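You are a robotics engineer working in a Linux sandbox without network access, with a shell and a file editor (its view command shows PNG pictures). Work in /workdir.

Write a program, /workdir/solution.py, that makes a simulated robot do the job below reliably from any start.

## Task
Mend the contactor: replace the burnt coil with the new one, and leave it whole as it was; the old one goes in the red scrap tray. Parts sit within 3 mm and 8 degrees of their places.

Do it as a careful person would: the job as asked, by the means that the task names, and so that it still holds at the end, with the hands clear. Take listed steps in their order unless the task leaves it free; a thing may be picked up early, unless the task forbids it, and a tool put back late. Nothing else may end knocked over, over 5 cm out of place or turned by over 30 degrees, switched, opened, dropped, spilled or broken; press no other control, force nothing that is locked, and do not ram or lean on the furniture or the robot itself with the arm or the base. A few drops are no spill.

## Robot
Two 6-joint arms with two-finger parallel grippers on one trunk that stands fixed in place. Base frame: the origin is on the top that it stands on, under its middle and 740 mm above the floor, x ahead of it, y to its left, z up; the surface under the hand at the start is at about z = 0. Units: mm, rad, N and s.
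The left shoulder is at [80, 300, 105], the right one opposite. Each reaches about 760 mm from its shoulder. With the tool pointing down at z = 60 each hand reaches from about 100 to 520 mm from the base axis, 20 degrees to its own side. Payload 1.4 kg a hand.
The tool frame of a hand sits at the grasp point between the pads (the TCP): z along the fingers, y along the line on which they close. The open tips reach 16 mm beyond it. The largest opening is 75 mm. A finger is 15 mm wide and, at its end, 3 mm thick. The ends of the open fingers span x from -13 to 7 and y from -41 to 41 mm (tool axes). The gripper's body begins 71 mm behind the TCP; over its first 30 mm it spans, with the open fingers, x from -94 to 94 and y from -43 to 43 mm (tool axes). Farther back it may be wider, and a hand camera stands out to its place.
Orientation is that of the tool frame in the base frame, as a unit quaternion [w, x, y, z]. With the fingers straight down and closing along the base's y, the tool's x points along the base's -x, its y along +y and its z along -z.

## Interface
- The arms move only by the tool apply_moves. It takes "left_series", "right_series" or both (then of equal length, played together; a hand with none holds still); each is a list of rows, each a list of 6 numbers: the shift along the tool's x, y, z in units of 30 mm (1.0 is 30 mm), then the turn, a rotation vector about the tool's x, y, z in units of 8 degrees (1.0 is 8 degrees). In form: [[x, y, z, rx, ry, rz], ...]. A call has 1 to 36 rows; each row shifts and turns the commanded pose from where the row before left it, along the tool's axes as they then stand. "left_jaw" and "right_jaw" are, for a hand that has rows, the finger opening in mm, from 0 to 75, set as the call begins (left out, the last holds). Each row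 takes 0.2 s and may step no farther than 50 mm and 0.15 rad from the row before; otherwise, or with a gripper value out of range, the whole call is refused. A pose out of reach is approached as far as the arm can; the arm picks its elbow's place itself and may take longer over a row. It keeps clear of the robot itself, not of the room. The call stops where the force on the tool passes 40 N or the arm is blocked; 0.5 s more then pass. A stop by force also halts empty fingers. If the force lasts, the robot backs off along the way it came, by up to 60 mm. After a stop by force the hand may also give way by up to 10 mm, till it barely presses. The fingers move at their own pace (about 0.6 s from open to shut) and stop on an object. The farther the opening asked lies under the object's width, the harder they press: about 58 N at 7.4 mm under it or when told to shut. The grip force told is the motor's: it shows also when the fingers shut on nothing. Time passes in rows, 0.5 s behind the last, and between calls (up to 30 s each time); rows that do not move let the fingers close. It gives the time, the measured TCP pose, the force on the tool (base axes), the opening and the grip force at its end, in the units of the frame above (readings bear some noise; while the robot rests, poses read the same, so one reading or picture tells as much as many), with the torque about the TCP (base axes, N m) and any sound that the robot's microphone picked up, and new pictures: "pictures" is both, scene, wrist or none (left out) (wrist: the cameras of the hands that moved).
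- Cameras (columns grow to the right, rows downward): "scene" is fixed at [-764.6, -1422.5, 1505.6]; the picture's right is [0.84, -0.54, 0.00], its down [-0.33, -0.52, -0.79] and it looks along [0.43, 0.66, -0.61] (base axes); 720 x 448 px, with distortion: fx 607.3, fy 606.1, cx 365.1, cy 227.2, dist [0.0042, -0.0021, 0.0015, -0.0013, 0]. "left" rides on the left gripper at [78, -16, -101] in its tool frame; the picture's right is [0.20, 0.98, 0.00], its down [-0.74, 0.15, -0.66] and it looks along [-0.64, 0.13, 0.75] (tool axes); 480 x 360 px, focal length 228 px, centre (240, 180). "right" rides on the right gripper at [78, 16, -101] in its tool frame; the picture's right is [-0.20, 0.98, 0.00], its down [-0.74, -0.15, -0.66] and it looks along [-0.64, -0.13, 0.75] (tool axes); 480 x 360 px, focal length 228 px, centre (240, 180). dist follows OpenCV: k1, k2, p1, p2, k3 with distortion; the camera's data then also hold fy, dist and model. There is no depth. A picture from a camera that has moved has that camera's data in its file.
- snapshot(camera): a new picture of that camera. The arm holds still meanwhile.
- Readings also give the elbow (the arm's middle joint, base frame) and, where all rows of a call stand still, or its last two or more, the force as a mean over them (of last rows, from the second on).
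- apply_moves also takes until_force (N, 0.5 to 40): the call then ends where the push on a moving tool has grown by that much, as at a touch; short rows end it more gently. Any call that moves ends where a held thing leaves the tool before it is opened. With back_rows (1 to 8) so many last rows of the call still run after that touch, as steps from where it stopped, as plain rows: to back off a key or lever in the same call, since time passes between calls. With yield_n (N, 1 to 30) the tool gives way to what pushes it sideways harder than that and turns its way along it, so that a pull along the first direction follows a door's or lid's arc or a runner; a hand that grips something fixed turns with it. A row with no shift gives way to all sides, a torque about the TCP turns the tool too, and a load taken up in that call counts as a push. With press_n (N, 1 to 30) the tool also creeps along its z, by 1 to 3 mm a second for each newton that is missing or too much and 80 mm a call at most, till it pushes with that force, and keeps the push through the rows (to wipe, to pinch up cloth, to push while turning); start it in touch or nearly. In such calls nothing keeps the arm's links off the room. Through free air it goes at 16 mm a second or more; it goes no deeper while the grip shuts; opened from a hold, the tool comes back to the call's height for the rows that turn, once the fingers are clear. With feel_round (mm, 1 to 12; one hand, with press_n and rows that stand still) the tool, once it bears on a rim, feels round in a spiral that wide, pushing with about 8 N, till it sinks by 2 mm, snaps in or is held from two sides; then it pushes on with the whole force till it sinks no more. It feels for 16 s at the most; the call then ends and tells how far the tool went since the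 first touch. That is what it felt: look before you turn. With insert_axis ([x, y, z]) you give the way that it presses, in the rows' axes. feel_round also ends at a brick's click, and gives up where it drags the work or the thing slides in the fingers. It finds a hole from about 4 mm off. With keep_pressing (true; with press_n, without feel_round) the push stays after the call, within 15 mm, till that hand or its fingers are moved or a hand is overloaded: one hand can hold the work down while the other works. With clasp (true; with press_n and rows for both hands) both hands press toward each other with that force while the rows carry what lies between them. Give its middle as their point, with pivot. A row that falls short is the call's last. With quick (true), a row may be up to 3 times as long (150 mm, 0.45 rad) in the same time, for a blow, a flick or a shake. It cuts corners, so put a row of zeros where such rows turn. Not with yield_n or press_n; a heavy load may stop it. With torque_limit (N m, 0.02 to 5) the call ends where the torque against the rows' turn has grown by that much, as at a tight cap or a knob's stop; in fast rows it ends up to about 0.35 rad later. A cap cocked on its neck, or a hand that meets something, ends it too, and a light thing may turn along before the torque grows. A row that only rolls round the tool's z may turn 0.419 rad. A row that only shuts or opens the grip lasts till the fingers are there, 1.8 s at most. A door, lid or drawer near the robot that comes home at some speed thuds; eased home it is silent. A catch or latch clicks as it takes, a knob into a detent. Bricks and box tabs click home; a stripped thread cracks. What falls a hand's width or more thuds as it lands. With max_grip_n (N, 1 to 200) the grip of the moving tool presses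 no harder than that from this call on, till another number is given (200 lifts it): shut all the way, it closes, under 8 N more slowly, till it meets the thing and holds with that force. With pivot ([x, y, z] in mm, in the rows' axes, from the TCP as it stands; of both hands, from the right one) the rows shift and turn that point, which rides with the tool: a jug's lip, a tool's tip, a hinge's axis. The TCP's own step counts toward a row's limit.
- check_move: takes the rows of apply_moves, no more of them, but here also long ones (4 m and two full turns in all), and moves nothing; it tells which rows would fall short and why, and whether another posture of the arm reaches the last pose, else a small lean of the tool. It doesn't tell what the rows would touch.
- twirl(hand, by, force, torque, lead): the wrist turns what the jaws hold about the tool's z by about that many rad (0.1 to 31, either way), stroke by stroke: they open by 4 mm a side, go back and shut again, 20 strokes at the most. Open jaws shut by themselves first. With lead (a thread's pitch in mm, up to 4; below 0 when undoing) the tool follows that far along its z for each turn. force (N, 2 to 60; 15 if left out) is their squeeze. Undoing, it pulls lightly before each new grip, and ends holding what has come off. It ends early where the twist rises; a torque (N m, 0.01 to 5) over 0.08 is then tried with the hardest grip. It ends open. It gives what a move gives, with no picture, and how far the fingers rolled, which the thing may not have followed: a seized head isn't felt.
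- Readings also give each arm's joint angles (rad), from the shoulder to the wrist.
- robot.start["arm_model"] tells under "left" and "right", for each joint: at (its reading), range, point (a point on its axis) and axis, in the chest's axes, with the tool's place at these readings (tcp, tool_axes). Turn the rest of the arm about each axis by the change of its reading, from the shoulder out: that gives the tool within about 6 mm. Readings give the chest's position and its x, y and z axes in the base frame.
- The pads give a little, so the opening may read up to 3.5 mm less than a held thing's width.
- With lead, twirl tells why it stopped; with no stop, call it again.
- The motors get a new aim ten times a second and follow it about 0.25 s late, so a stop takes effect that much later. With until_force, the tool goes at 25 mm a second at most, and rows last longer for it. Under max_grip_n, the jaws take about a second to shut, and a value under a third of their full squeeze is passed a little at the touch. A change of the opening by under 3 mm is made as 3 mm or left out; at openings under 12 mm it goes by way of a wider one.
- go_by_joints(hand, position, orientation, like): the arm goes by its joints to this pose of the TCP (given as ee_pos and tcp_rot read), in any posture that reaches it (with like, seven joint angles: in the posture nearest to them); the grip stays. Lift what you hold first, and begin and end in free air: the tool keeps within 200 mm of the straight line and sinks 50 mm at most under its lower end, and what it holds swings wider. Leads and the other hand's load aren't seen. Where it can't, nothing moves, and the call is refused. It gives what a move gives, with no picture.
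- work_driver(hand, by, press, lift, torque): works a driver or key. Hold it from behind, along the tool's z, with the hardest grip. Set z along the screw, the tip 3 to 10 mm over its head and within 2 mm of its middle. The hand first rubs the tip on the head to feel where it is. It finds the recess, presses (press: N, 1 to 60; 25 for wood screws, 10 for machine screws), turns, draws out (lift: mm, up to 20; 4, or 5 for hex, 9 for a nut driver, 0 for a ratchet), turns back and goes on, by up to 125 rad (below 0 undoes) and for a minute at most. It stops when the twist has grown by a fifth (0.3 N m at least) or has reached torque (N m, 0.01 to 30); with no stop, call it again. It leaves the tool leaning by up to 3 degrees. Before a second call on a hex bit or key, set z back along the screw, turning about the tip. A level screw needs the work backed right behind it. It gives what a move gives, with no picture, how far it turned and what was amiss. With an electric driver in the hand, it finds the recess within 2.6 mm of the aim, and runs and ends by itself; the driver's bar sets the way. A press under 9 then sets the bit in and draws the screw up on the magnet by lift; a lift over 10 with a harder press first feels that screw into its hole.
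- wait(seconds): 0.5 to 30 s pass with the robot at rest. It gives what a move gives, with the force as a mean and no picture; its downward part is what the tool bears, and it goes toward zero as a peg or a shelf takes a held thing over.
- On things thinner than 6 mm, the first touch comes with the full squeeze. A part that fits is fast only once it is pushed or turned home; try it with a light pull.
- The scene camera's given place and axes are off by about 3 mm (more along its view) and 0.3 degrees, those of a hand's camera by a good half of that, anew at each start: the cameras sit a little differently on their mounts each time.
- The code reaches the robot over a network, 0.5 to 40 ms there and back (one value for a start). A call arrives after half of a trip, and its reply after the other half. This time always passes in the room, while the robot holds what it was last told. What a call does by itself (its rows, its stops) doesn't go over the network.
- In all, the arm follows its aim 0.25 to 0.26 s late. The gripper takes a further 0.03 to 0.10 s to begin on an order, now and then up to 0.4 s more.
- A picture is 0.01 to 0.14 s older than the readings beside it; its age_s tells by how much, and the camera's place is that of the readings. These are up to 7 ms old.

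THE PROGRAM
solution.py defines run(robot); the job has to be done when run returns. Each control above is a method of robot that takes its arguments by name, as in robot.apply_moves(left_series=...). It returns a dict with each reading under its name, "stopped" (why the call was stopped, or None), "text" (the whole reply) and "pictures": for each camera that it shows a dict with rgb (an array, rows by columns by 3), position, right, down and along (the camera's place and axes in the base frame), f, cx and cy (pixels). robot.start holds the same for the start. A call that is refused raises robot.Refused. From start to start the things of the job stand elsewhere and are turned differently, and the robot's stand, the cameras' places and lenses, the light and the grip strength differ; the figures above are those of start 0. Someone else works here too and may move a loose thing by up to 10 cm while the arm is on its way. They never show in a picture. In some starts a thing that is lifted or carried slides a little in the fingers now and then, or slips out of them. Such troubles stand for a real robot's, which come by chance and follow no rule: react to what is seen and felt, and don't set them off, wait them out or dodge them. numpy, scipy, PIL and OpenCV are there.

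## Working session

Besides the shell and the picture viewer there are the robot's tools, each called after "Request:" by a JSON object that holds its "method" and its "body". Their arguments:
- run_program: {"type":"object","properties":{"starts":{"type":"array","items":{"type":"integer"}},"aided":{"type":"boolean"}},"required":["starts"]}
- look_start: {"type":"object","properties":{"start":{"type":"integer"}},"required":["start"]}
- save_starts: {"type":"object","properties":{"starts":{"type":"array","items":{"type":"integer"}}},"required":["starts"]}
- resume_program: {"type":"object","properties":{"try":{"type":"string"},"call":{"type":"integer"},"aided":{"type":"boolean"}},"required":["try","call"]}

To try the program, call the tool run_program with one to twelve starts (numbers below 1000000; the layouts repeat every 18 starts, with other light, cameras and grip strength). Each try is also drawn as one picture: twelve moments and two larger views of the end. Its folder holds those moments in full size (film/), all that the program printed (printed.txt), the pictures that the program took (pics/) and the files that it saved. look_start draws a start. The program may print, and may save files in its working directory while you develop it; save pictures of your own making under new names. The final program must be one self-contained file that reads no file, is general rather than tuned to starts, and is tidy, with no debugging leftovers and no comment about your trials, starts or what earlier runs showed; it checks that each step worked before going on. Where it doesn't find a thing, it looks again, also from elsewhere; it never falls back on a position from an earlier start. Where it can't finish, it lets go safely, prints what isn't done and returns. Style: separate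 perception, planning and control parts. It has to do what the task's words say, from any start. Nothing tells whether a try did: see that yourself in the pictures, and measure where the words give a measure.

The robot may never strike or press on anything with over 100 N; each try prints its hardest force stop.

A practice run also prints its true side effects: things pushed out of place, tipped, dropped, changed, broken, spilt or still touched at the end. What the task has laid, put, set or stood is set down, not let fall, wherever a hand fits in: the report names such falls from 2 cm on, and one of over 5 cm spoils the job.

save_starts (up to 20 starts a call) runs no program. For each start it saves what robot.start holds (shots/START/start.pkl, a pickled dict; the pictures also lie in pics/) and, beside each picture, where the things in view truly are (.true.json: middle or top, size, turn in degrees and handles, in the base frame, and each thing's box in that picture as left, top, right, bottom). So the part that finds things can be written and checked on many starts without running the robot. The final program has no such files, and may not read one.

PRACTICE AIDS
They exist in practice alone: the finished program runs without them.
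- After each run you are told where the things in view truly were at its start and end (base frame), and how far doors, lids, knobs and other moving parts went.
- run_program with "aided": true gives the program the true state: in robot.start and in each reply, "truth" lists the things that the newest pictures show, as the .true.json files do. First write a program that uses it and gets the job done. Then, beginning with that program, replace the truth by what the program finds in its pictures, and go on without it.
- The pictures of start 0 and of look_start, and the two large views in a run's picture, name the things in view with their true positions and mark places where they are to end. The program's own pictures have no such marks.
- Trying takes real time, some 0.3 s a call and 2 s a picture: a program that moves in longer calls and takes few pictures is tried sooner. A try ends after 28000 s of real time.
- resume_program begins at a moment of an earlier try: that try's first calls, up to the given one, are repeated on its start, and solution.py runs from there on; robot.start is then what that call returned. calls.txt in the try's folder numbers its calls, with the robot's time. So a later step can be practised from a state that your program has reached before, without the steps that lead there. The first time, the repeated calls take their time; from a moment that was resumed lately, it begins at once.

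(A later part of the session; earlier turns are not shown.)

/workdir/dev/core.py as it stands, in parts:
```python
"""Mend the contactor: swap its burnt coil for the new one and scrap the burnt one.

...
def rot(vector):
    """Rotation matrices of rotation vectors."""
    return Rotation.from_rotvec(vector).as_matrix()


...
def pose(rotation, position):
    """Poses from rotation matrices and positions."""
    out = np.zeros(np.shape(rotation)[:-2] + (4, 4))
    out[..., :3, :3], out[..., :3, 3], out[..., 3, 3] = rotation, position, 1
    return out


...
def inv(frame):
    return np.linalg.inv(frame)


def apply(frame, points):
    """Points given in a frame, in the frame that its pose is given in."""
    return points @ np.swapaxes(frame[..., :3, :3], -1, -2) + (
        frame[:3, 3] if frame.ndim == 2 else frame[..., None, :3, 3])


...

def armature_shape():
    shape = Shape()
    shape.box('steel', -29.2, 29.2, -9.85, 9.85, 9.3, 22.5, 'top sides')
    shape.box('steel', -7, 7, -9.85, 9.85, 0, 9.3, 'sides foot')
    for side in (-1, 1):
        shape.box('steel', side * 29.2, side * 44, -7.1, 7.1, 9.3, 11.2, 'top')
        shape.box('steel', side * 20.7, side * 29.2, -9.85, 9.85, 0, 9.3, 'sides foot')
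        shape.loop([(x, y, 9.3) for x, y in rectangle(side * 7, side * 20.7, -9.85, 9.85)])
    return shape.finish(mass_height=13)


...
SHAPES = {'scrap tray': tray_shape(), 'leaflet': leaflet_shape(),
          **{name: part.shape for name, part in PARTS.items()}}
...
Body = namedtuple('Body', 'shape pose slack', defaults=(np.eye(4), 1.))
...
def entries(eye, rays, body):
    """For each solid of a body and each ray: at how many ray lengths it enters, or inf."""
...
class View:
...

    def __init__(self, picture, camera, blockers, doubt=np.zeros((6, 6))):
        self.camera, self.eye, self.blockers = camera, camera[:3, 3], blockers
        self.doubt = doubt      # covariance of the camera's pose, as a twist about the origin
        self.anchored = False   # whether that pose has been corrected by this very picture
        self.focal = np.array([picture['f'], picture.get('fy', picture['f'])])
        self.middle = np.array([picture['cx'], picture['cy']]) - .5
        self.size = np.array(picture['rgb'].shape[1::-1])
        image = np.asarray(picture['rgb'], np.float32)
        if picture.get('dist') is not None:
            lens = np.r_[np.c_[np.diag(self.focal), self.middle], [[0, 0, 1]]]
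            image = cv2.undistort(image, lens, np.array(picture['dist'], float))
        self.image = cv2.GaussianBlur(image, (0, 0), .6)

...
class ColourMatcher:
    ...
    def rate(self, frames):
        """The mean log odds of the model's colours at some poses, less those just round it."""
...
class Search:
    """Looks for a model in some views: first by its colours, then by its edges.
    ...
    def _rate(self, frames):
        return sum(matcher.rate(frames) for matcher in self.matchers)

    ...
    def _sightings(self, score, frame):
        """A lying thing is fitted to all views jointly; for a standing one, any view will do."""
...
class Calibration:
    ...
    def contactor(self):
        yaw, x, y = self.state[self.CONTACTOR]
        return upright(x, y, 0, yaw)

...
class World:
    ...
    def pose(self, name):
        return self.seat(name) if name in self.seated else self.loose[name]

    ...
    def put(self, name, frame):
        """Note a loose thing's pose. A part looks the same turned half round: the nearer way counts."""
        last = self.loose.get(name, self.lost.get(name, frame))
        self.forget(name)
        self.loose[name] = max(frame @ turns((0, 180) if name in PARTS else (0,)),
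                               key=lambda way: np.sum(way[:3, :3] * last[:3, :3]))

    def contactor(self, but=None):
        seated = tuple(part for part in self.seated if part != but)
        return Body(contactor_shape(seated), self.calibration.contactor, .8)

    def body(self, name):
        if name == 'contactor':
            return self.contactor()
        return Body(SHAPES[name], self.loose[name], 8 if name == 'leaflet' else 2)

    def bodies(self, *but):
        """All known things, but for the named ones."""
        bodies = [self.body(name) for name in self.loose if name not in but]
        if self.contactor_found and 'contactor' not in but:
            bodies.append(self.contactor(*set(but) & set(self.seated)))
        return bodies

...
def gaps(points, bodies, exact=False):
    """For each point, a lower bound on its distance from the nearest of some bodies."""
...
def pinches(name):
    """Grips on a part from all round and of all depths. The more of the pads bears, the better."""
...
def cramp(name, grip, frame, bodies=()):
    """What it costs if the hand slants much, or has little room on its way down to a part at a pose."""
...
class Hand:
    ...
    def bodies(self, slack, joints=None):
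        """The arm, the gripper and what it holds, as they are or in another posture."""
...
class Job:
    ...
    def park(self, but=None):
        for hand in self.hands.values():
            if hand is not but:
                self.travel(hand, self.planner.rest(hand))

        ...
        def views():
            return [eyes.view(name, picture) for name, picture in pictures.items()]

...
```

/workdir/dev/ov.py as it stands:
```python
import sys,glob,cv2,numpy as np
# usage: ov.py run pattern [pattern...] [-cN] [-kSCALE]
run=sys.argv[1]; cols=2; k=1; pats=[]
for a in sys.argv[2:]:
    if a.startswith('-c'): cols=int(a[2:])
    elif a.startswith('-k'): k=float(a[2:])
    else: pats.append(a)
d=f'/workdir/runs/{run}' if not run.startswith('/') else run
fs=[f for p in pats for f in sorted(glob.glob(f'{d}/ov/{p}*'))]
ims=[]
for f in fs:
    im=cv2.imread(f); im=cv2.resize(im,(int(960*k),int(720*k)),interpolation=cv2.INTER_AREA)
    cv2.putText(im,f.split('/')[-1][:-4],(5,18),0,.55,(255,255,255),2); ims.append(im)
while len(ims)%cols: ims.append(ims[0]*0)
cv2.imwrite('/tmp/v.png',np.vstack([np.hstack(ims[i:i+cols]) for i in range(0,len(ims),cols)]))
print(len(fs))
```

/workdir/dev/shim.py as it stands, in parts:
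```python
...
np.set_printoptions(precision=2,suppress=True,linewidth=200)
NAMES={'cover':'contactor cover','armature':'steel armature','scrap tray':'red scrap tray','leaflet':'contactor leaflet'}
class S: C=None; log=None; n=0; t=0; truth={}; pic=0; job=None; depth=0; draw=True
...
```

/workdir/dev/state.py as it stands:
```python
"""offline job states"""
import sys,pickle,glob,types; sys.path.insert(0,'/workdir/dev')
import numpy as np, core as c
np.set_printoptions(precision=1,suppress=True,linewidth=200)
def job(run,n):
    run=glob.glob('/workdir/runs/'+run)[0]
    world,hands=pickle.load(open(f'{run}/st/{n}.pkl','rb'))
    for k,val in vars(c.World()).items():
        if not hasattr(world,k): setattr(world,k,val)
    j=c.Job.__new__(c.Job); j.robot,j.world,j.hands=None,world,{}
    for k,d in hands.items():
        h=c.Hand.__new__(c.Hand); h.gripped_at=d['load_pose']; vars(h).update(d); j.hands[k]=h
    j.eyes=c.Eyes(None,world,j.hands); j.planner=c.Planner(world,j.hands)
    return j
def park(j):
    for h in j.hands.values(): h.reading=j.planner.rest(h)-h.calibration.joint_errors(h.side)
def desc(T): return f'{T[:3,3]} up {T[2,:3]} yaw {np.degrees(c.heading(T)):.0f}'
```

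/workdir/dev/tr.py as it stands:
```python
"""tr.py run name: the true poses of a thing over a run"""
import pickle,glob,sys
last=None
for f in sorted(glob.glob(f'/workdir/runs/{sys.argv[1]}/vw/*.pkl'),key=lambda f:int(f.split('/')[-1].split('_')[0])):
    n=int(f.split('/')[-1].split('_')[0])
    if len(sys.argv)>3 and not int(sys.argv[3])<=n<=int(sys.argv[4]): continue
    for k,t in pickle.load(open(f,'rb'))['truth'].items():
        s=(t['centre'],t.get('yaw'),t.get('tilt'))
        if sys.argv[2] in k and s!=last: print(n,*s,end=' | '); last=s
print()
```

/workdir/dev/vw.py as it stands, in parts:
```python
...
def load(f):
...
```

View /tmp/v.png

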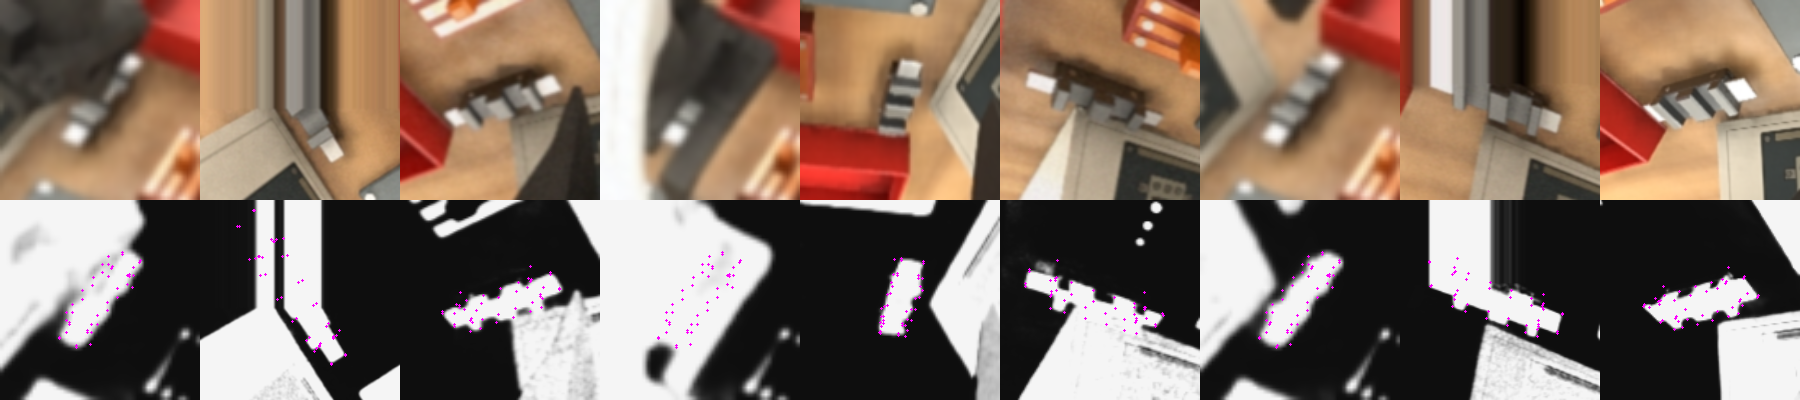

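```bash
cd /workdir/dev; export OMP_NUM_THREADS=1 OPENBLAS_NUM_THREADS=1; cat > t3.py <<'EOF'
import state,vw,glob,pickle
from state import *
from core import *
R='/workdir/runs/027_start66/vw/'
name='armature'; sh=SHAPES[name]
T0=pose(rot([0,0,np.radians(-92.5)])@rot([np.pi,0,0]),(277,-251,23))
for fs in (['096_scene','095_right','092_right'],['104_scene','103_left','099_right'],['112_scene','111_right','107_left']):
    V=[vw.load(R+f+'.pkl') for f in fs]; w=V[0][1]; views=[v[0] for v in V]; C=pickle.load(open(R+fs[0]+'.pkl','rb'))['C']
    T=w.calibration.contactor@inv(C)@T0
    for sl in (8,4,1):
        ground=[b._replace(slack=0) for b in w.bodies(name,'leaflet')]; S=Search(views,sh,[w.body('leaflet')._replace(slack=sl)],ground)
        print(sl,[m.rate(T[None])[0].round(2).item() for m in S.matchers],[(round(s.merit,1).item(),round(s.match.quality,2).item()) for s in S._sightings(S._rate(T[None])[0],T)])
    L=w.loose['leaflet']; print(desc(C@inv(w.calibration.contactor)@L),apply(C@inv(w.calibration.contactor)@L,SHAPES['leaflet'].centre),V[0][3].get('contactor leaflet'),gaps(apply(T,sh.corners),[Body(SHAPES['leaflet'],L,0)],True).min())
    print('   blockers',[round(float(np.isfinite(entries(v.eye,apply(T,sh.skin)-v.eye,b)).any(0).mean()),2) for v in views[1:] for b in v.blockers])
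j=job('027_start66',112); w=j.world; w.put(name,T); P=j.planner; park(j); frame=w.pose(name)
for n in [*w.loose,'contactor']:
    b=w.body(n)
    print(n,[sum(cramp(name,g,frame,[b._replace(slack=s)])<np.inf for g in pinches(name)) for s in (8,2,0,-1)])
EOF
python t3.py; grep -h "locate leaflet" ../runs/027*/log.txt | grep -v "^\[  0" | sed 's/.*merit/merit/;s/up \[[^]]*\]//' 
```

```text
8 [0.07000000029802322, -0.019999999552965164, 0.28999999165534973] [(2.5, 0.45)]
4 [0.5899999737739563, 0.23000000417232513, 0.3499999940395355] [(3.3, 0.42)]
1 [0.949999988079071, 0.46000000834465027, 0.7099999785423279] [(4.3, 0.42)]
[404.2 -68.2   2.4] up [-0. -0.  1.] yaw -8 [405.5 -68.3 135.9] {'name': 'contactor leaflet', 'centre': [422.0, -65.0, 133.0], 'size': [420.0, 193.0, 265.0], 'yaw': -97.0, 'tilt': 0, 'foot_top_z': [0.0, 265.0]} -1.2976303
   blockers [0.0, 0.0, 0.0, 0.0, 0.0, 0.0, 0.0, 0.0, 0.0, 0.0]
8 [-0.09000000357627869, 0.20000000298023224, 0.18000000715255737] [(2.4, 0.47)]
4 [-0.09000000357627869, 0.550000011920929, 0.09000000357627869] [(2.9, 0.47)]
1 [-0.09000000357627869, 1.149999976158142, 0.25] [(3.7, 0.49)]
[402.  -67.9   2.4] up [-0. -0.  1.] yaw -8 [403.3 -68.  135.9] {'name': 'contactor leaflet', 'centre': [422.0, -65.0, 133.0], 'size': [420.0, 193.0, 265.0], 'yaw': -97.0, 'tilt': 0, 'foot_top_z': [0.0, 265.0]} -1.0915451
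   blockers [0.0, 0.0, 0.0, 0.0, 0.0, 0.0, 0.0, 0.0, 0.0, 0.0]
8 [0.36000001430511475, 0.25999999046325684, 0.28999999165534973] [(3.8, 0.58)]
4 [0.9100000262260437, 0.3700000047683716, 0.44999998807907104] [(4.6, 0.55)]
1 [1.3200000524520874, 0.699999988079071, 0.8399999737739563] [(5.4, 0.53)]
[403.3 -69.6   2.4] up [-0. -0.  1.] yaw -8 [404.6 -69.7 135.9] {'name': 'contactor leaflet', 'centre': [422.0, -65.0, 133.0], 'size': [420.0, 193.0, 265.0], 'yaw': -97.0, 'tilt': 0, 'foot_top_z': [0.0, 265.0]} -0.8899002
   blockers [0.0, 0.0, 0.0, 0.0, 0.0, 0.0, 0.0, 0.0, 0.0, 0.0]
leaflet [0, np.int64(15), np.int64(16), np.int64(17)]
scrap tray [np.int64(167), np.int64(179), np.int64(183), np.int64(189)]
cover [np.int64(218), np.int64(218), np.int64(218), np.int64(218)]
new coil [np.int64(218), np.int64(218), np.int64(218), np.int64(218)]
contact carrier [np.int64(214), np.int64(217), np.int64(217), np.int64(217)]
armature [np.int64(164), np.int64(198), np.int64(218), np.int64(218)]
contactor [np.int64(186), np.int64(199), np.int64(200), np.int64(201)]
merit 6.0 score 3.63 q 0.64 n 250 [519.28 -41.19   0.46] yaw 1.9 tilt 0.2  ERR [-1.2 -1.7  1. ] yaw 0.2 4.1s
merit 6.6 score 4.06 q 0.80 n 178 [554.32  91.29   2.2 ] yaw -1.7 tilt 0.4  ERR [ 3.4 -7.6  2.7] yaw -1.3 3.9s
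merit 6.4 score 3.64 q 0.70 n 369 [ 498.43 -118.15    0.61] yaw 2.2 tilt 0.4  ERR [1.7 2.3 1.1] yaw -0.2 4.1s
merit 6.2 score 3.72 q 0.72 n 170 [533.45 -63.44  -5.55] yaw 6.6 tilt 1.2  ERR [ 2.1  3.  -5.1] yaw 0.3 4.1s
merit 6.6 score 3.92 q 0.75 n 326 [461.53 -94.55  -1.82] yaw -2.3 tilt 0.4  ERR [ 1.7  2.1 -1.3] yaw 0.0 4.3s
merit 6.1 score 3.67 q 0.63 n 570 [470.13  41.23  -0.63] yaw 47.2 tilt 0.1  ERR [-0.1  4.3 -0.1] yaw 0.1 4.6s
merit 6.7 score 3.43 q 0.76 n 378 [ 448.84 -178.37   -1.6 ] yaw -1.4 tilt 0.4  ERR [-0.1 -0.5 -1.1] yaw 0.1 4.4s
merit 6.5 score 3.32 q 0.72 n 374 [404.65 -65.36   2.36] yaw -7.9 tilt 0.8  ERR [-12.3   0.5   2.9] yaw -0.4 4.5s
merit 6.5 score 3.49 q 0.77 n 195 [468.23  83.42   1.67] yaw 46.1 tilt 0.3  ERR [-1.9  1.4  2.2] yaw 0.2 4.7s
merit 6.4 score 3.77 q 0.69 n 400 [ 437.85 -139.19   -1.  ] yaw -4.0 tilt 0.5  ERR [ 1.5 -1.  -0.5] yaw -0.5 4.9s
merit 6.3 score 3.48 q 0.72 n 246 [456.82 -52.78   0.22] yaw -2.3 tilt 0.4  ERR [-2.3  0.6  0.7] yaw 0.9 4.1s
merit 6.0 score 2.95 q 0.69 n 175 [445.46  45.95   0.14] yaw 43.2 tilt 0.2  ERR [-2.4  1.1  0.6] yaw -0.2 4.7s
```

```bash
cd /workdir/dev; export OMP_NUM_THREADS=1 OPENBLAS_NUM_THREADS=1; python tr.py 027_start70 leaflet; echo; python tr.py 027_start70 'contact carrier'; echo;  grep "INJECT\|TROUBLE\|locate contact\|plan cost\|transfers\|unloadings\|bare\|held contact" ../runs/027_start70/log.txt | sed -n '/INJECT/,$p' | sed 's/  */ /g' | cut -c1-190 | head -60
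```

```text
0 [461.0, -54.0, 133.0] -93.0 0 | 426 [442.0, -43.0, 133.0] -95.0 0 | 

0 [200.0, -100.0, 91.0] -90.0 0 | 57 [199.0, -101.0, 118.0] -90.0 0 | 66 [261.0, -217.0, 14.0] 53.0 124 | 86 [248.0, -231.0, 38.0] 53.0 123 | 89 [252.0, -237.0, 80.0] 117.0 91 | 106 [255.0, -241.0, 109.0] 152.0 89 | 109 [247.0, 164.0, 96.0] 120.0 120 | 113 [247.0, 164.0, 95.0] 120.0 120 | 116 [296.0, 4.0, 105.0] -35.0 91 | 123 [284.0, 105.0, 107.0] 1.0 89 | 127 [284.0, 105.0, 105.0] 1.0 89 | 130 [212.0, -214.0, 105.0] 180.0 89 | 147 [207.0, -213.0, 106.0] -179.0 89 | 151 [191.0, 132.0, 103.0] -1.0 90 | 166 [184.0, 132.0, 14.0] -56.0 124 | 182 [172.0, 147.0, 39.0] -53.0 124 | 185 [188.0, 124.0, 73.0] 0.0 94 | 195 [185.0, 128.0, 34.0] 2.0 90 | 211 [184.0, 129.0, 64.0] 2.0 90 | 213 [195.0, 139.0, 55.0] 151.0 19 | 221 [194.0, 132.0, 20.0] 152.0 0 | 355 [192.0, 132.0, 48.0] 153.0 0 | 357 [201.0, -96.0, 119.0] -90.0 0 | 359 [199.0, -100.0, 120.0] -90.0 2 | 362 [199.0, -101.0, 107.0] -90.0 1 | 364 [200.0, -99.0, 107.0] -91.0 2 | 366 [199.0, -101.0, 108.0] -90.0 1 | 372 [199.0, -101.0, 92.0] -90.0 1 | 376 [199.0, -101.0, 91.0] -90.0 0 | 

[ 58 t 135.3] INJECT drop contact carrier [ 253.59 -171.87 113.61] yaw 0.1 tilt 1.5
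[ 60 t 138.3] TROUBLE Trouble('the contact carrier slipped out of the fingers')
[ 70 t 151.5] locate contact carrier fallen r237 merit 6.1 score 6.62 q 0.66 n 285 [ 266.87 -205.87 23.1 ] yaw -36.8 tilt 56.5 up [-0. 0.83 -0.55] ERR [ 4.4 0.4 -1.5] yaw 0.5 14.0s
[ 70 t 151.5] transfers ['contact carrier', 'bench'] 13 plans 10.6s
[ 70 t 151.5] plan cost 39.7 right w20 grip-tilt 90 bench target [ 262.07 -235.06 18. ] yaw -30.0 tilt 90.0
[ 70 t 151.5] plan cost 42.1 right w68 grip-tilt 84 bench target [227.98 128.69 10.34] yaw -150.0 tilt 35.1
[ 74 t 190.0] locate contact carrier fallen r38 merit 6.2 score 4.80 q 0.67 n 345 [ 267.16 -209.44 21.04] yaw -37.1 tilt 56.3 up [ 0.01 0.83 -0.55] ERR [ 4.7 -3.2 -3.6] yaw 0.2 4.4s
[ 86 t 212.0] held contact carrier TrueSLID q 0.10 n 220 change [-1.14 -1.49 -1.63] [ 23.91 4.89 -23.07] rel [ 77.8 -118.81 20.85] [116.53 -41.07 -20.43] ERR [ 20. -0.8 -27.4] yaw -0.9
[ 89 t 220.5] held contact carrier TrueSLID q 0.40 n 155 change [ -6.37 -12.82 0.38] [ 11.12 -3.28 -25.68] rel [ 84.32 -134.78 23.82] [ 84.91 -34.1 -10.98] ERR [ 23. -14.6 -56.6] yaw 33.7
[ 89 t 220.5] bare True 77/990 of 1815
[100 t 239.3] TROUBLE Trouble('the contact carrier did not come to rest on the bench')
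[106 t 247.3] held contact carrier True q 0.45 n 152 change [0.25 0.01 0.09] [-0.1 -0.01 0.23] rel [ 71.68 -133.3 47.84] [ 88.01 -23.01 -23.16] ERR [ 7.2 -9.1 -61.2] yaw -1.4
[106 t 247.3] unloadings [] 4 plans 1.0s
[106 t 247.3] plan cost 34.6 right w17 grip-tilt 91 bench target [252.59 214.75 25.2 ] yaw 0.0 tilt 57.3
[106 t 247.3] plan cost 35.5 right w17 grip-tilt 91 bench target [272.96 1.88 18. ] yaw 150.0 tilt 90.0
[109 t 262.3] held contact carrier True q 0.48 n 155 change [ 0.17 -0. 0.02] [ 0.01 -0.02 0.04] rel [ 56.38 314.2 55.36] [122.43 0.53 -0.29] ERR [ 9.4 34. -51. ] yaw -29.7
[109 t 262.3] bare False 293/1050 of 1815
[110 t 262.3] TROUBLE Trouble('the place for the contact carrier is not free')
[113 t 271.1] held contact carrier True q 0.48 n 154 change [0. 0. 0.01] [ 0. -0.05 -0.01] rel [ 56.68 314.1 54.78] [122.42 0.49 -0.24] ERR [ 9.7 33.8 -50.5] yaw -29.7
[113 t 271.1] unloadings [] 4 plans 0.7s
[113 t 271.1] plan cost 35.4 right w17 grip-tilt 91 bench target [272.88 1.92 18. ] yaw 150.0 tilt 90.0
[113 t 271.1] plan cost 38.7 right w17 grip-tilt 91 bench target [252.5 89.34 18. ] yaw 180.0 tilt 90.0
[116 t 284.2] held contact carrier TrueSLID q 0.44 n 155 change [ 6.24 11. 0.47] [ 2.76 -2.03 2.28] rel [82.54 93.57 48.78] [ 43.32 112.92 116.23] ERR [ -3.9 6.3 -56.8] yaw 4.9
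[116 t 284.2] bare False 209/847 of 1815
[117 t 284.2] TROUBLE Trouble('the place for the contact carrier is not free')
[120 t 295.0] held contact carrier True q 0.54 n 133 change [-0.14 -0.03 0.11] [ 0.02 -0.02 0.19] rel [82.57 93.59 48.93] [ 43.31 113.05 116.2 ] ERR [ -3.9 6.3 -56.6] yaw 4.9
[120 t 295.0] unloadings [] 4 plans 1.1s
[120 t 295.0] plan cost 34.8 right w17 grip-tilt 91 bench target [281.82 88.79 18. ] yaw 180.0 tilt 90.0
[120 t 295.0] plan cost 42.6 right w17 grip-tilt 91 bench target [191.82 118.79 18. ] yaw 180.0 tilt 90.0
[123 t 299.9] held contact carrier True q 0.46 n 134 change [ 0.24 0.01 -0.08] [-0.04 0.01 -0.21] rel [ 89.48 190.79 49.14] [ 0.2 -126.73 -127.24] ERR [ 5.3 5. -57.8] yaw -0.6
[123 t 299.9] bare False 198/935 of 1815
[124 t 299.9] TROUBLE Trouble('the place for the contact carrier is not free')
[127 t 310.9] held contact carrier True q 0.47 n 134 change [-0.03 -0. 0.02] [0.01 0.01 0.03] rel [ 89.57 190.93 47.11] [ 0.14 -126.83 -127.15] ERR [ 5.5 5.2 -57.8] yaw -0.6
[127 t 310.9] unloadings [] 4 plans 1.2s
[127 t 310.9] plan cost 43.2 right w17 grip-tilt 91 bench target [ 191.8 -202.6 18. ] yaw 0.0 tilt 90.0
[127 t 310.9] plan cost 43.8 right w17 grip-tilt 91 bench target [191.8 118.9 18. ] yaw 180.0 tilt 90.0
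[130 t 326.2] held contact carrier True q 0.57 n 133 change [0.28 0.08 0.08] [0.45 0.18 0.17] rel [ 8.21 -99.13 47.62] [90.71 -0.72 1.28] ERR [ -3.7 -4.4 -57.6] yaw 0.3
[141 t 343.7] TROUBLE Trouble('the contact carrier did not come to rest on the bench')
[147 t 351.7] held contact carrier True q 0.56 n 133 change [0.02 0.03 0.01] [-0.02 0.02 -0.15] rel [ 2.56 -99.2 48.5 ] [89.8 0.39 0.37] ERR [ -4.3 -5.4 -57.4] yaw -0.5
[147 t 351.7] unloadings [] 4 plans 0.9s
[147 t 351.7] plan cost 43.6 right w17 grip-tilt 92 bench target [191.21 120.27 18. ] yaw 180.0 tilt 90.0
[147 t 351.7] plan cost 47.7 right w17 grip-tilt 92 bench target [ 297.88 -240.85 18. ] yaw -60.0 tilt 90.0
[151 t 365.6] held contact carrier True q 0.46 n 132 change [ 0.19 0.05 -0.07] [ 0.04 -0.13 -0.17] rel [ -4.22 217.64 44.64] [ -1.02 -127.51 -126.5 ] ERR [ 4.8 4.9 -58.5] yaw 0.8
[166 t 388.6] locate contact carrier fallen r38 merit 5.8 score 2.38 q 0.69 n 145 [186.19 119.21 24.94] yaw -146.4 tilt 56.7 up [ 0. 0.84 -0.55] ERR [0.7 0.8 0.4] yaw -0.1 1.7s
[166 t 388.6] transfers ['contact carrier', 'bench'] 47 plans 5.6s
[166 t 388.6] plan cost 50.5 left w20 grip-tilt 90 bench target [191.26 120.49 37.71] yaw 180.0 tilt 90.0
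[166 t 388.6] plan cost 52.3 left w20 grip-tilt 90 bench target [191.26 120.49 18. ] yaw 180.0 tilt 90.0
[171 t 410.2] locate contact carrier fallen r38 merit 6.0 score 4.54 q 0.65 n 242 [189.16 120.18 24.84] yaw -146.7 tilt 57.1 up [ 0.01 0.84 -0.54] ERR [1.6 2.5 0.4] yaw -0.2 4.3s
[182 t 430.3] held contact carrier False q 0.10 n 178 change [ 0. -0. 0.] [0. 0. 0.] rel [-21.03 242.22 44.79] [ 42.16 -140.08 -74.78] ERR [-1.9 8.5 -4.9] yaw -3.4
[185 t 441.6] held contact carrier False q 0.12 n 181 change [-0. -0. 0.] [ 0. 0. -0.] rel [ -6.69 214.72 73.17] [-63.04 82.97 80.27] ERR [ 5. 9.9 -0.7] yaw 9.3
[195 t 459.0] locate contact carrier fallen r38 merit 3.4 score 0.90 q 0.50 n 130 [182.77 108.56 35.75] yaw -61.6 tilt 89.8 up [ 1. -0. 0.] ERR [0.7 1.4 1.8] yaw 27.2 2.5s
[195 t 459.0] transfers ['contact carrier', 'bench'] 12 plans 2.9s
[195 t 459.0] plan cost 26.8 left w36 grip-tilt 60 bench target [196.65 143.84 11.4 ] yaw -120.0 tilt 19.6
[195 t 459.0] plan cost 27.6 left w36 grip-tilt 48 bench target [196.15 142.98 9.65] yaw -120.0 tilt 16.5
[199 t 472.5] locate contact carrier fallen r38 merit 5.4 score 2.21 q 0.57 n 421 [185.56 108.15 33.92] yaw 25.1 tilt 89.8 up [ 1. -0.01 -0. ] ERR [ 3. 1.3 -0.1] yaw 24.0 3.1s
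[211 t 492.4] held contact carrier True q 0.63 n 353 change [-0.45 0.37 -0.02] [0.14 0.51 0.41] rel [-12.35 212.76 65.55] [-70.52 70.85 69.74] ERR [3.4 3. 1. ] yaw -32.7
[213 t 502.1] held contact carrier True q 0.69 n 351 change [-0.54 0.6 0.06] [-0.05 0.04 -0.36] rel [ -3.43 246.2 39.93] [ 19.52 11.84 -118.16] ERR [-1.4 1.7 3.1] yaw -0.5
[221 t 514.0] locate contact carrier fallen r38 merit 5.0 score 1.72 q 0.60 n 265 [190.57 131.1 5.49] yaw 60.5 tilt 2.0 up [0.03 0. 1. ] ERR [-1.1 0.6 4.7] yaw -0.6 1.6s
[221 t 514.0] transfers ['armature', 'bench'] 8 plans 0.1s
[221 t 514.0] plan cost 22.8 left w20 grip-tilt 15 bench target [283.8 197.86 0. ] yaw -30.0 tilt 0.0
```

```bash
cd /workdir/dev; export OMP_NUM_THREADS=1 OPENBLAS_NUM_THREADS=1; python ov.py 027_start70 086_held 089_held 109_held 130_held 182_held 185_held -c3 -k.66; ./lg 027_start70 395 430 170 | grep -v "> go\|nudge\|snapshot\|> feas" | head -50
```

```text
6
[395] move right 10r d=[ 5.38 20.53 -61.72] -> [ 344. -345. 130.6] F[ 0. -0.4 -4.1] w57.6 g51.7 
[395] INJECT drop cover [ 327.08 -351.82 67.83] yaw -7.2 tilt 3.6
[396] move right 4r d=[0. 0. 0.] {'right_jaw': 69.6} -> [ 345.1 -345.5 131.5] F[-0.1 -1.1 -1.4] w69.8 g0.0 
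[397] move right 4r d=[0. 0. 0.] {'right_jaw': 47.6} -> [ 344.8 -346.1 133.2] F[-1.1 -1. -1.2] w47.7 g0.3 
[397] TROUBLE Trouble('the cover slipped out of the fingers')
[397] > recover
[397] > back_off left
[398] move left 4r d=[-2.27 2.91 -0.22] -> [204.5 404.2 186.7] F[ 0.2 -0.2 -0.2] w54.1 g0.0 
[398] > rise -25.454100582162653
[398] > back_off right
[399] move right 5r d=[ 6.13 -2.83 5.59] -> [ 346.4 -347. 133.6] F[-0.4 -0.7 -1.2] w47.7 g0.1 
[399] > rise 34.97156872813105
[400] move right 6r d=[-21.32 0.67 -30.4 ] -> [ 348.1 -346.8 170.5] F[-1.9 -1.4 -1.9] w47.7 g0.0 
[400] > hunt cover
[400] > look_round 0
[402] move right 14r d=[60.34 19.9 -1.88] -> [ 308.4 -298.3 148.4] F[-0.9 -1.1 0. ] w47.7 g0.1 
[403] view right a=False q=0.00 n=0 innov [0. 0. 0.] [0. 0. 0.] None
[405] move right 18r d=[-22.85 -84.64 3.12] -> [ 296.1 -379.8 150.3] F[0.6 0.8 1.3] w47.7 g0.0 
[406] view right a=True q=0.74 n=75 innov [ 0.05 0.61 -0.26] [-0.37 -0.84 -3.4 ] True mah 1/134 q0=0.76
[407] view scene a=True q=0.61 n=266 innov [-0.07 -0.03 0.32] [ 0.25 -0.06 -0.31] True mah 0/85 q0=0.62
[407] locate scrap tray standing r40 merit 7.0 score 2.66 q 0.94 n 123 [ 204.28 -375.38 -0.74] yaw -1.7 tilt 0.1 up [-0. 0. 1.] ERR [-4.6 -1.7 -0.7] yaw -0.3 1.7s
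[407] locate scrap tray standing r129 merit 7.0 score 2.66 q 0.94 n 123 [ 204.27 -375.38 -0.72] yaw -1.7 tilt 0.1 up [-0. 0. 1.] ERR [-4.6 -1.7 -0.7] yaw -0.3 1.8s
[407] locate cover fallen r259 merit 4.7 score 3.61 q 0.40 n 282 [ 427.05 -440.52 51.08] yaw 54.9 tilt 89.9 up [1. 0.02 0. ] ERR [ 28.6 -28.3 7.1] yaw 3.2 11.1s
[407] > bring cover bench
[407] > take cover bench
[407] > approach cover bench
[407] > choose cover bench
[407] transfers ['cover', 'bench'] 4 plans 6.3s
[407] plan cost 34.0 right w58 grip-tilt 102 bench target [165.43 62.57 50.05] yaw 90.0 tilt 90.0
[407] plan cost 38.5 right w58 grip-tilt 102 bench target [217.45 8.47 50.05] yaw 120.0 tilt 90.0
[409] move right 4r d=[0. 0. 0.] {'right_jaw': 75.0} -> [ 296.2 -380.1 150.3] F[0.5 1. 1. ] w74.6 g0.0 
[410] move right 13r d=[-171.06 -52.12 56.02] -> [ 472.6 -456.3 155.1] F[ 0.6 -1. 1.2] w74.6 g0.0 
[411] view right a=False q=0.00 n=0 innov [0. 0. 0.] [0. 0. 0.] None
[411] locate cover fallen r61 merit 4.2 score 2.84 q 0.30 n 421 [ 429.14 -437.94 48.12] yaw -59.9 tilt 89.7 up [ 1. -0. -0.01] ERR [ 30.9 -25.3 3.9] yaw -21.6 4.4s
[413] move right 4r d=[ 1.51 -0.27 9.48] -> [ 473.7 -456.5 143.4] F[ 1.3 -0.2 1.1] w74.6 g0.0 
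[413] > feel_down
[414] move right 5r d=[2.83 3.3 5.58] -> [ 474.3 -454.9 131.9] F[ 2.7 -0.5 0.7] w74.6 g0.0 
[415] move right 5r d=[ 1.1 -3.62 6.08] -> [ 473.7 -456.3 126.2] F[ 2.4 -0.9 1.5] w74.6 g0.1 
[416] view right a=False q=0.00 n=0 innov [0. 0. 0.] [0. 0. 0.] None
[416] refine cover q 0.20 n 299 rel [ 0.04 -0.29 0.87] [0.07 0.07 1.97] ERR [ 31.4 -26.1 3.8] yaw 11.2
[416] > feel_down
[417] move right 7r d=[ 4.38 1.28 15.68] -> [ 473.4 -455.9 109.4] F[ 1.5 -0.4 0.3] w74.6 g0.1 
[418] move right 7r d=[ 4.32 0.11 15.17] -> [ 474.2 -455.2 93.4] F[ 3.1 -2.1 0.7] w74.6 g0.1 
[419] move right 7r d=[ 3.2 -2.48 14.42] -> [ 474.2 -455.3 79.4] F[ 3. -0.1 0.7] w74.6 g0.1 
[420] view right a=False q=0.00 n=0 innov [0. 0. 0.] [0. 0. 0.] None
[420] refine cover q 0.19 n 391 rel [ 1.52 -5.77 0.78] [-5.01 -0.37 2.21] ERR [ 30.2 -27.2 2.7] yaw 1.6
[420] > grasp cover 58
[421] move right 4r d=[ 0. 0. -0.] {'right_jaw': 48.0} -> [ 474.1 -455.3 79.2] F[ 1.6 -0.9 0.1] w57.6 g53.7 
[421] > rise 30 200
[422] move right 6r d=[ -7.79 2.98 -27.5 ] -> [ 472.1 -455.1 107. ] F[-2.3 1.5 -3.3] w57.6 g53.9 
```

View /tmp/v.png

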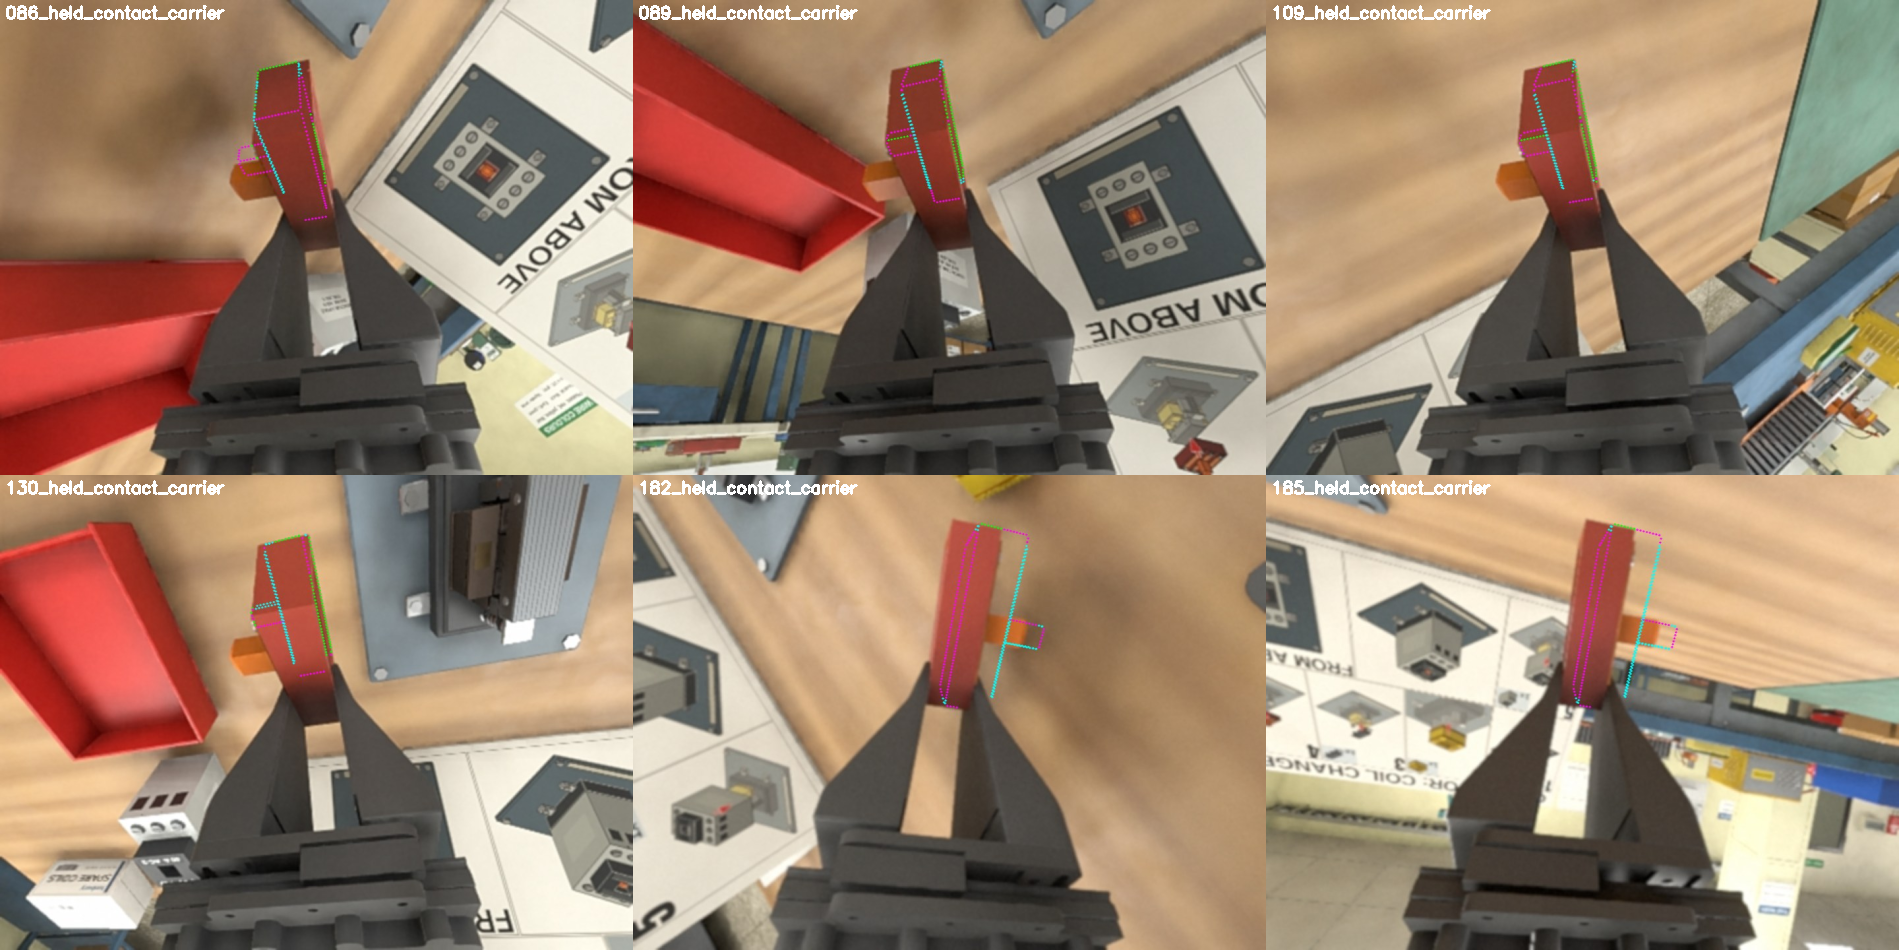

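```bash
cd /workdir/dev; export OMP_NUM_THREADS=1 OPENBLAS_NUM_THREADS=1; python ov.py 027_start70 407_loc_cover 411_loc 420_ref 423_held 42[4-9]_held 43[0-9]_held -c3 -k.66; python tr.py 027_start70 cover 390 560;echo; ./lg 027_start70 422 440 190 | grep -v "> go\|nudge\|snapshot\|> feas" | head -30
```

```text
5
393 [379.0, -360.0, 67.0] -90.0 2 | 403 [446.0, -430.0, 44.0] -127.0 180 | 423 [445.0, -429.0, 72.0] -126.0 180 | 426 [172.0, 66.0, 70.0] 1.0 179 | 426 [185.0, 820.0, 33.0] -90.0 0 | 457 [168.0, 88.0, 73.0] 1.0 179 | 459 [173.0, 120.0, 59.0] 151.0 106 | 466 [177.0, 129.0, 50.0] 153.0 90 | 470 [185.0, 820.0, 33.0] -90.0 0 | 475 [177.0, 129.0, 50.0] 153.0 90 | 475 [185.0, 820.0, 33.0] -90.0 0 | 481 [177.0, 129.0, 50.0] 153.0 90 | 481 [185.0, 820.0, 33.0] -90.0 0 | 485 [175.0, 126.0, 73.0] 153.0 89 | 485 [185.0, 820.0, 33.0] -90.0 0 | 487 [171.0, 106.0, 72.0] 62.0 17 | 497 [163.0, 110.0, 44.0] 62.0 0 | 506 [185.0, 820.0, 33.0] -90.0 0 | 514 [163.0, 110.0, 44.0] 62.0 0 | 514 [185.0, 820.0, 33.0] -90.0 0 | 517 [162.0, 106.0, 65.0] 61.0 1 | 517 [185.0, 820.0, 33.0] -90.0 0 | 520 [200.0, -23.0, 169.0] -90.0 1 | 522 [196.0, -99.0, 171.0] -90.0 1 | 524 [200.0, -101.0, 169.0] -90.0 0 | 529 [201.0, -100.0, 116.0] -90.0 0 | 532 [201.0, -101.0, 88.0] -90.0 0 | 537 [201.0, -100.0, 71.0] -90.0 1 | 545 [200.0, -100.0, 70.0] -90.0 0 | 

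[422] move right 6r d=[ -7.79 2.98 -27.5 ] -> [ 472.1 -455.1 107. ] F[-2.3 1.5 -3.3] w57.6 g53.9 
[423] view right a=False q=0.00 n=0 innov [0. 0. 0.] [0. 0. 0.] None
[423] held cover False q 0.22 n 315 change [ 0. -0. -0.] [0. 0. 0.] rel [ 240.08 -329.07 75.71] [ 29.13 87.21 -28.59] ERR [ 30.4 -26.5 3.2] yaw -12.3
[423] > rise 5.211202339479314
[423] > put_down bench right
[423] > carry right
[424] move right 36r d=[-328.85 340.16 -251.38] -> [ 461.8 -139.1 391.1] F[ 0.5 -0.7 -1.4] w57.6 g54.1 
[425] move right 36r d=[ 26.43 425.38 304.71] -> [160.1 111.7 108.8] F[ 1.1 0.1 -0.9] w57.6 g53.7 
[426] view right a=False q=0.00 n=0 innov [0. 0. 0.] [0. 0. 0.] None
[426] held cover TrueSLID q 0.10 n 329 change [ 1.08 -0.21 0.22] [ -0.29 -18.06 -11.08] rel [-31.12 144.99 65.42] [-69.66 68.3 70.58] ERR [-4.1 23. -4.1] yaw 9.6
[426] > check_spot cover
[427] move right 5r d=[-22.51 2.14 -2.93] -> [157.1 131.6 111.7] F[ 0. -3.1 -3.6] w57.6 g54.0 
[427] > set_down
[427] > feel_down
[428] move right 5r d=[3.36 0.16 8. ] -> [156.9 132.5 106.4] F[ 0.2 0.2 -0.3] w57.6 g53.7 
[429] move right 5r d=[ 1.79 -0.68 8.16] -> [157.4 131.8 90.1] F[ 1.4 2.6 -1.7] w57.6 g54.0 
[430] move right 4r d=[1.02 0.01 3.87] -> [157.1 131.8 85.6] F[-0.1 0.8 -2.1] w57.6 g53.8 
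[431] move right 4r d=[1.02 0.01 3.87] -> [157.3 132.6 84.1] F[0.2 2.6 0.6] w57.6 g53.6 
[432] move right 4r d=[1.02 0.01 3.87] -> [157.1 132.2 84.1] F[0.2 2.9 2.3] w57.6 g54.2 
[432] > release
[433] move right 4r d=[-0.28 -0.61 -0.71] -> [157.7 131.9 84. ] F[-0.5 -1.8 -2.2] w57.6 g53.8 
[434] move right 4r d=[0. 0. 0.] {'right_jaw': 75.0} -> [157.5 132. 84.2] F[ 0.8 0.8 -0.8] w74.6 g0.0 
[434] > rise 63.088271216596866
[435] move right 8r d=[-14.11 -0.37 -60.5 ] -> [158. 128.8 150.5] F[ 0.3 -2.9 -1.3] w74.6 g0.0 
[436] view right a=False q=0.00 n=0 innov [0. 0. 0.] [0. 0. 0.] None
[436] locate cover fallen r61 merit 4.3 score 1.73 q 0.47 n 245 [165.92 61.4 40.97] yaw -128.4 tilt 89.5 up [-1. 0.01 -0.01] 2.6s
[436] > bring cover bench
[436] > take cover bench
[436] > approach cover bench
[436] > choose cover bench
```

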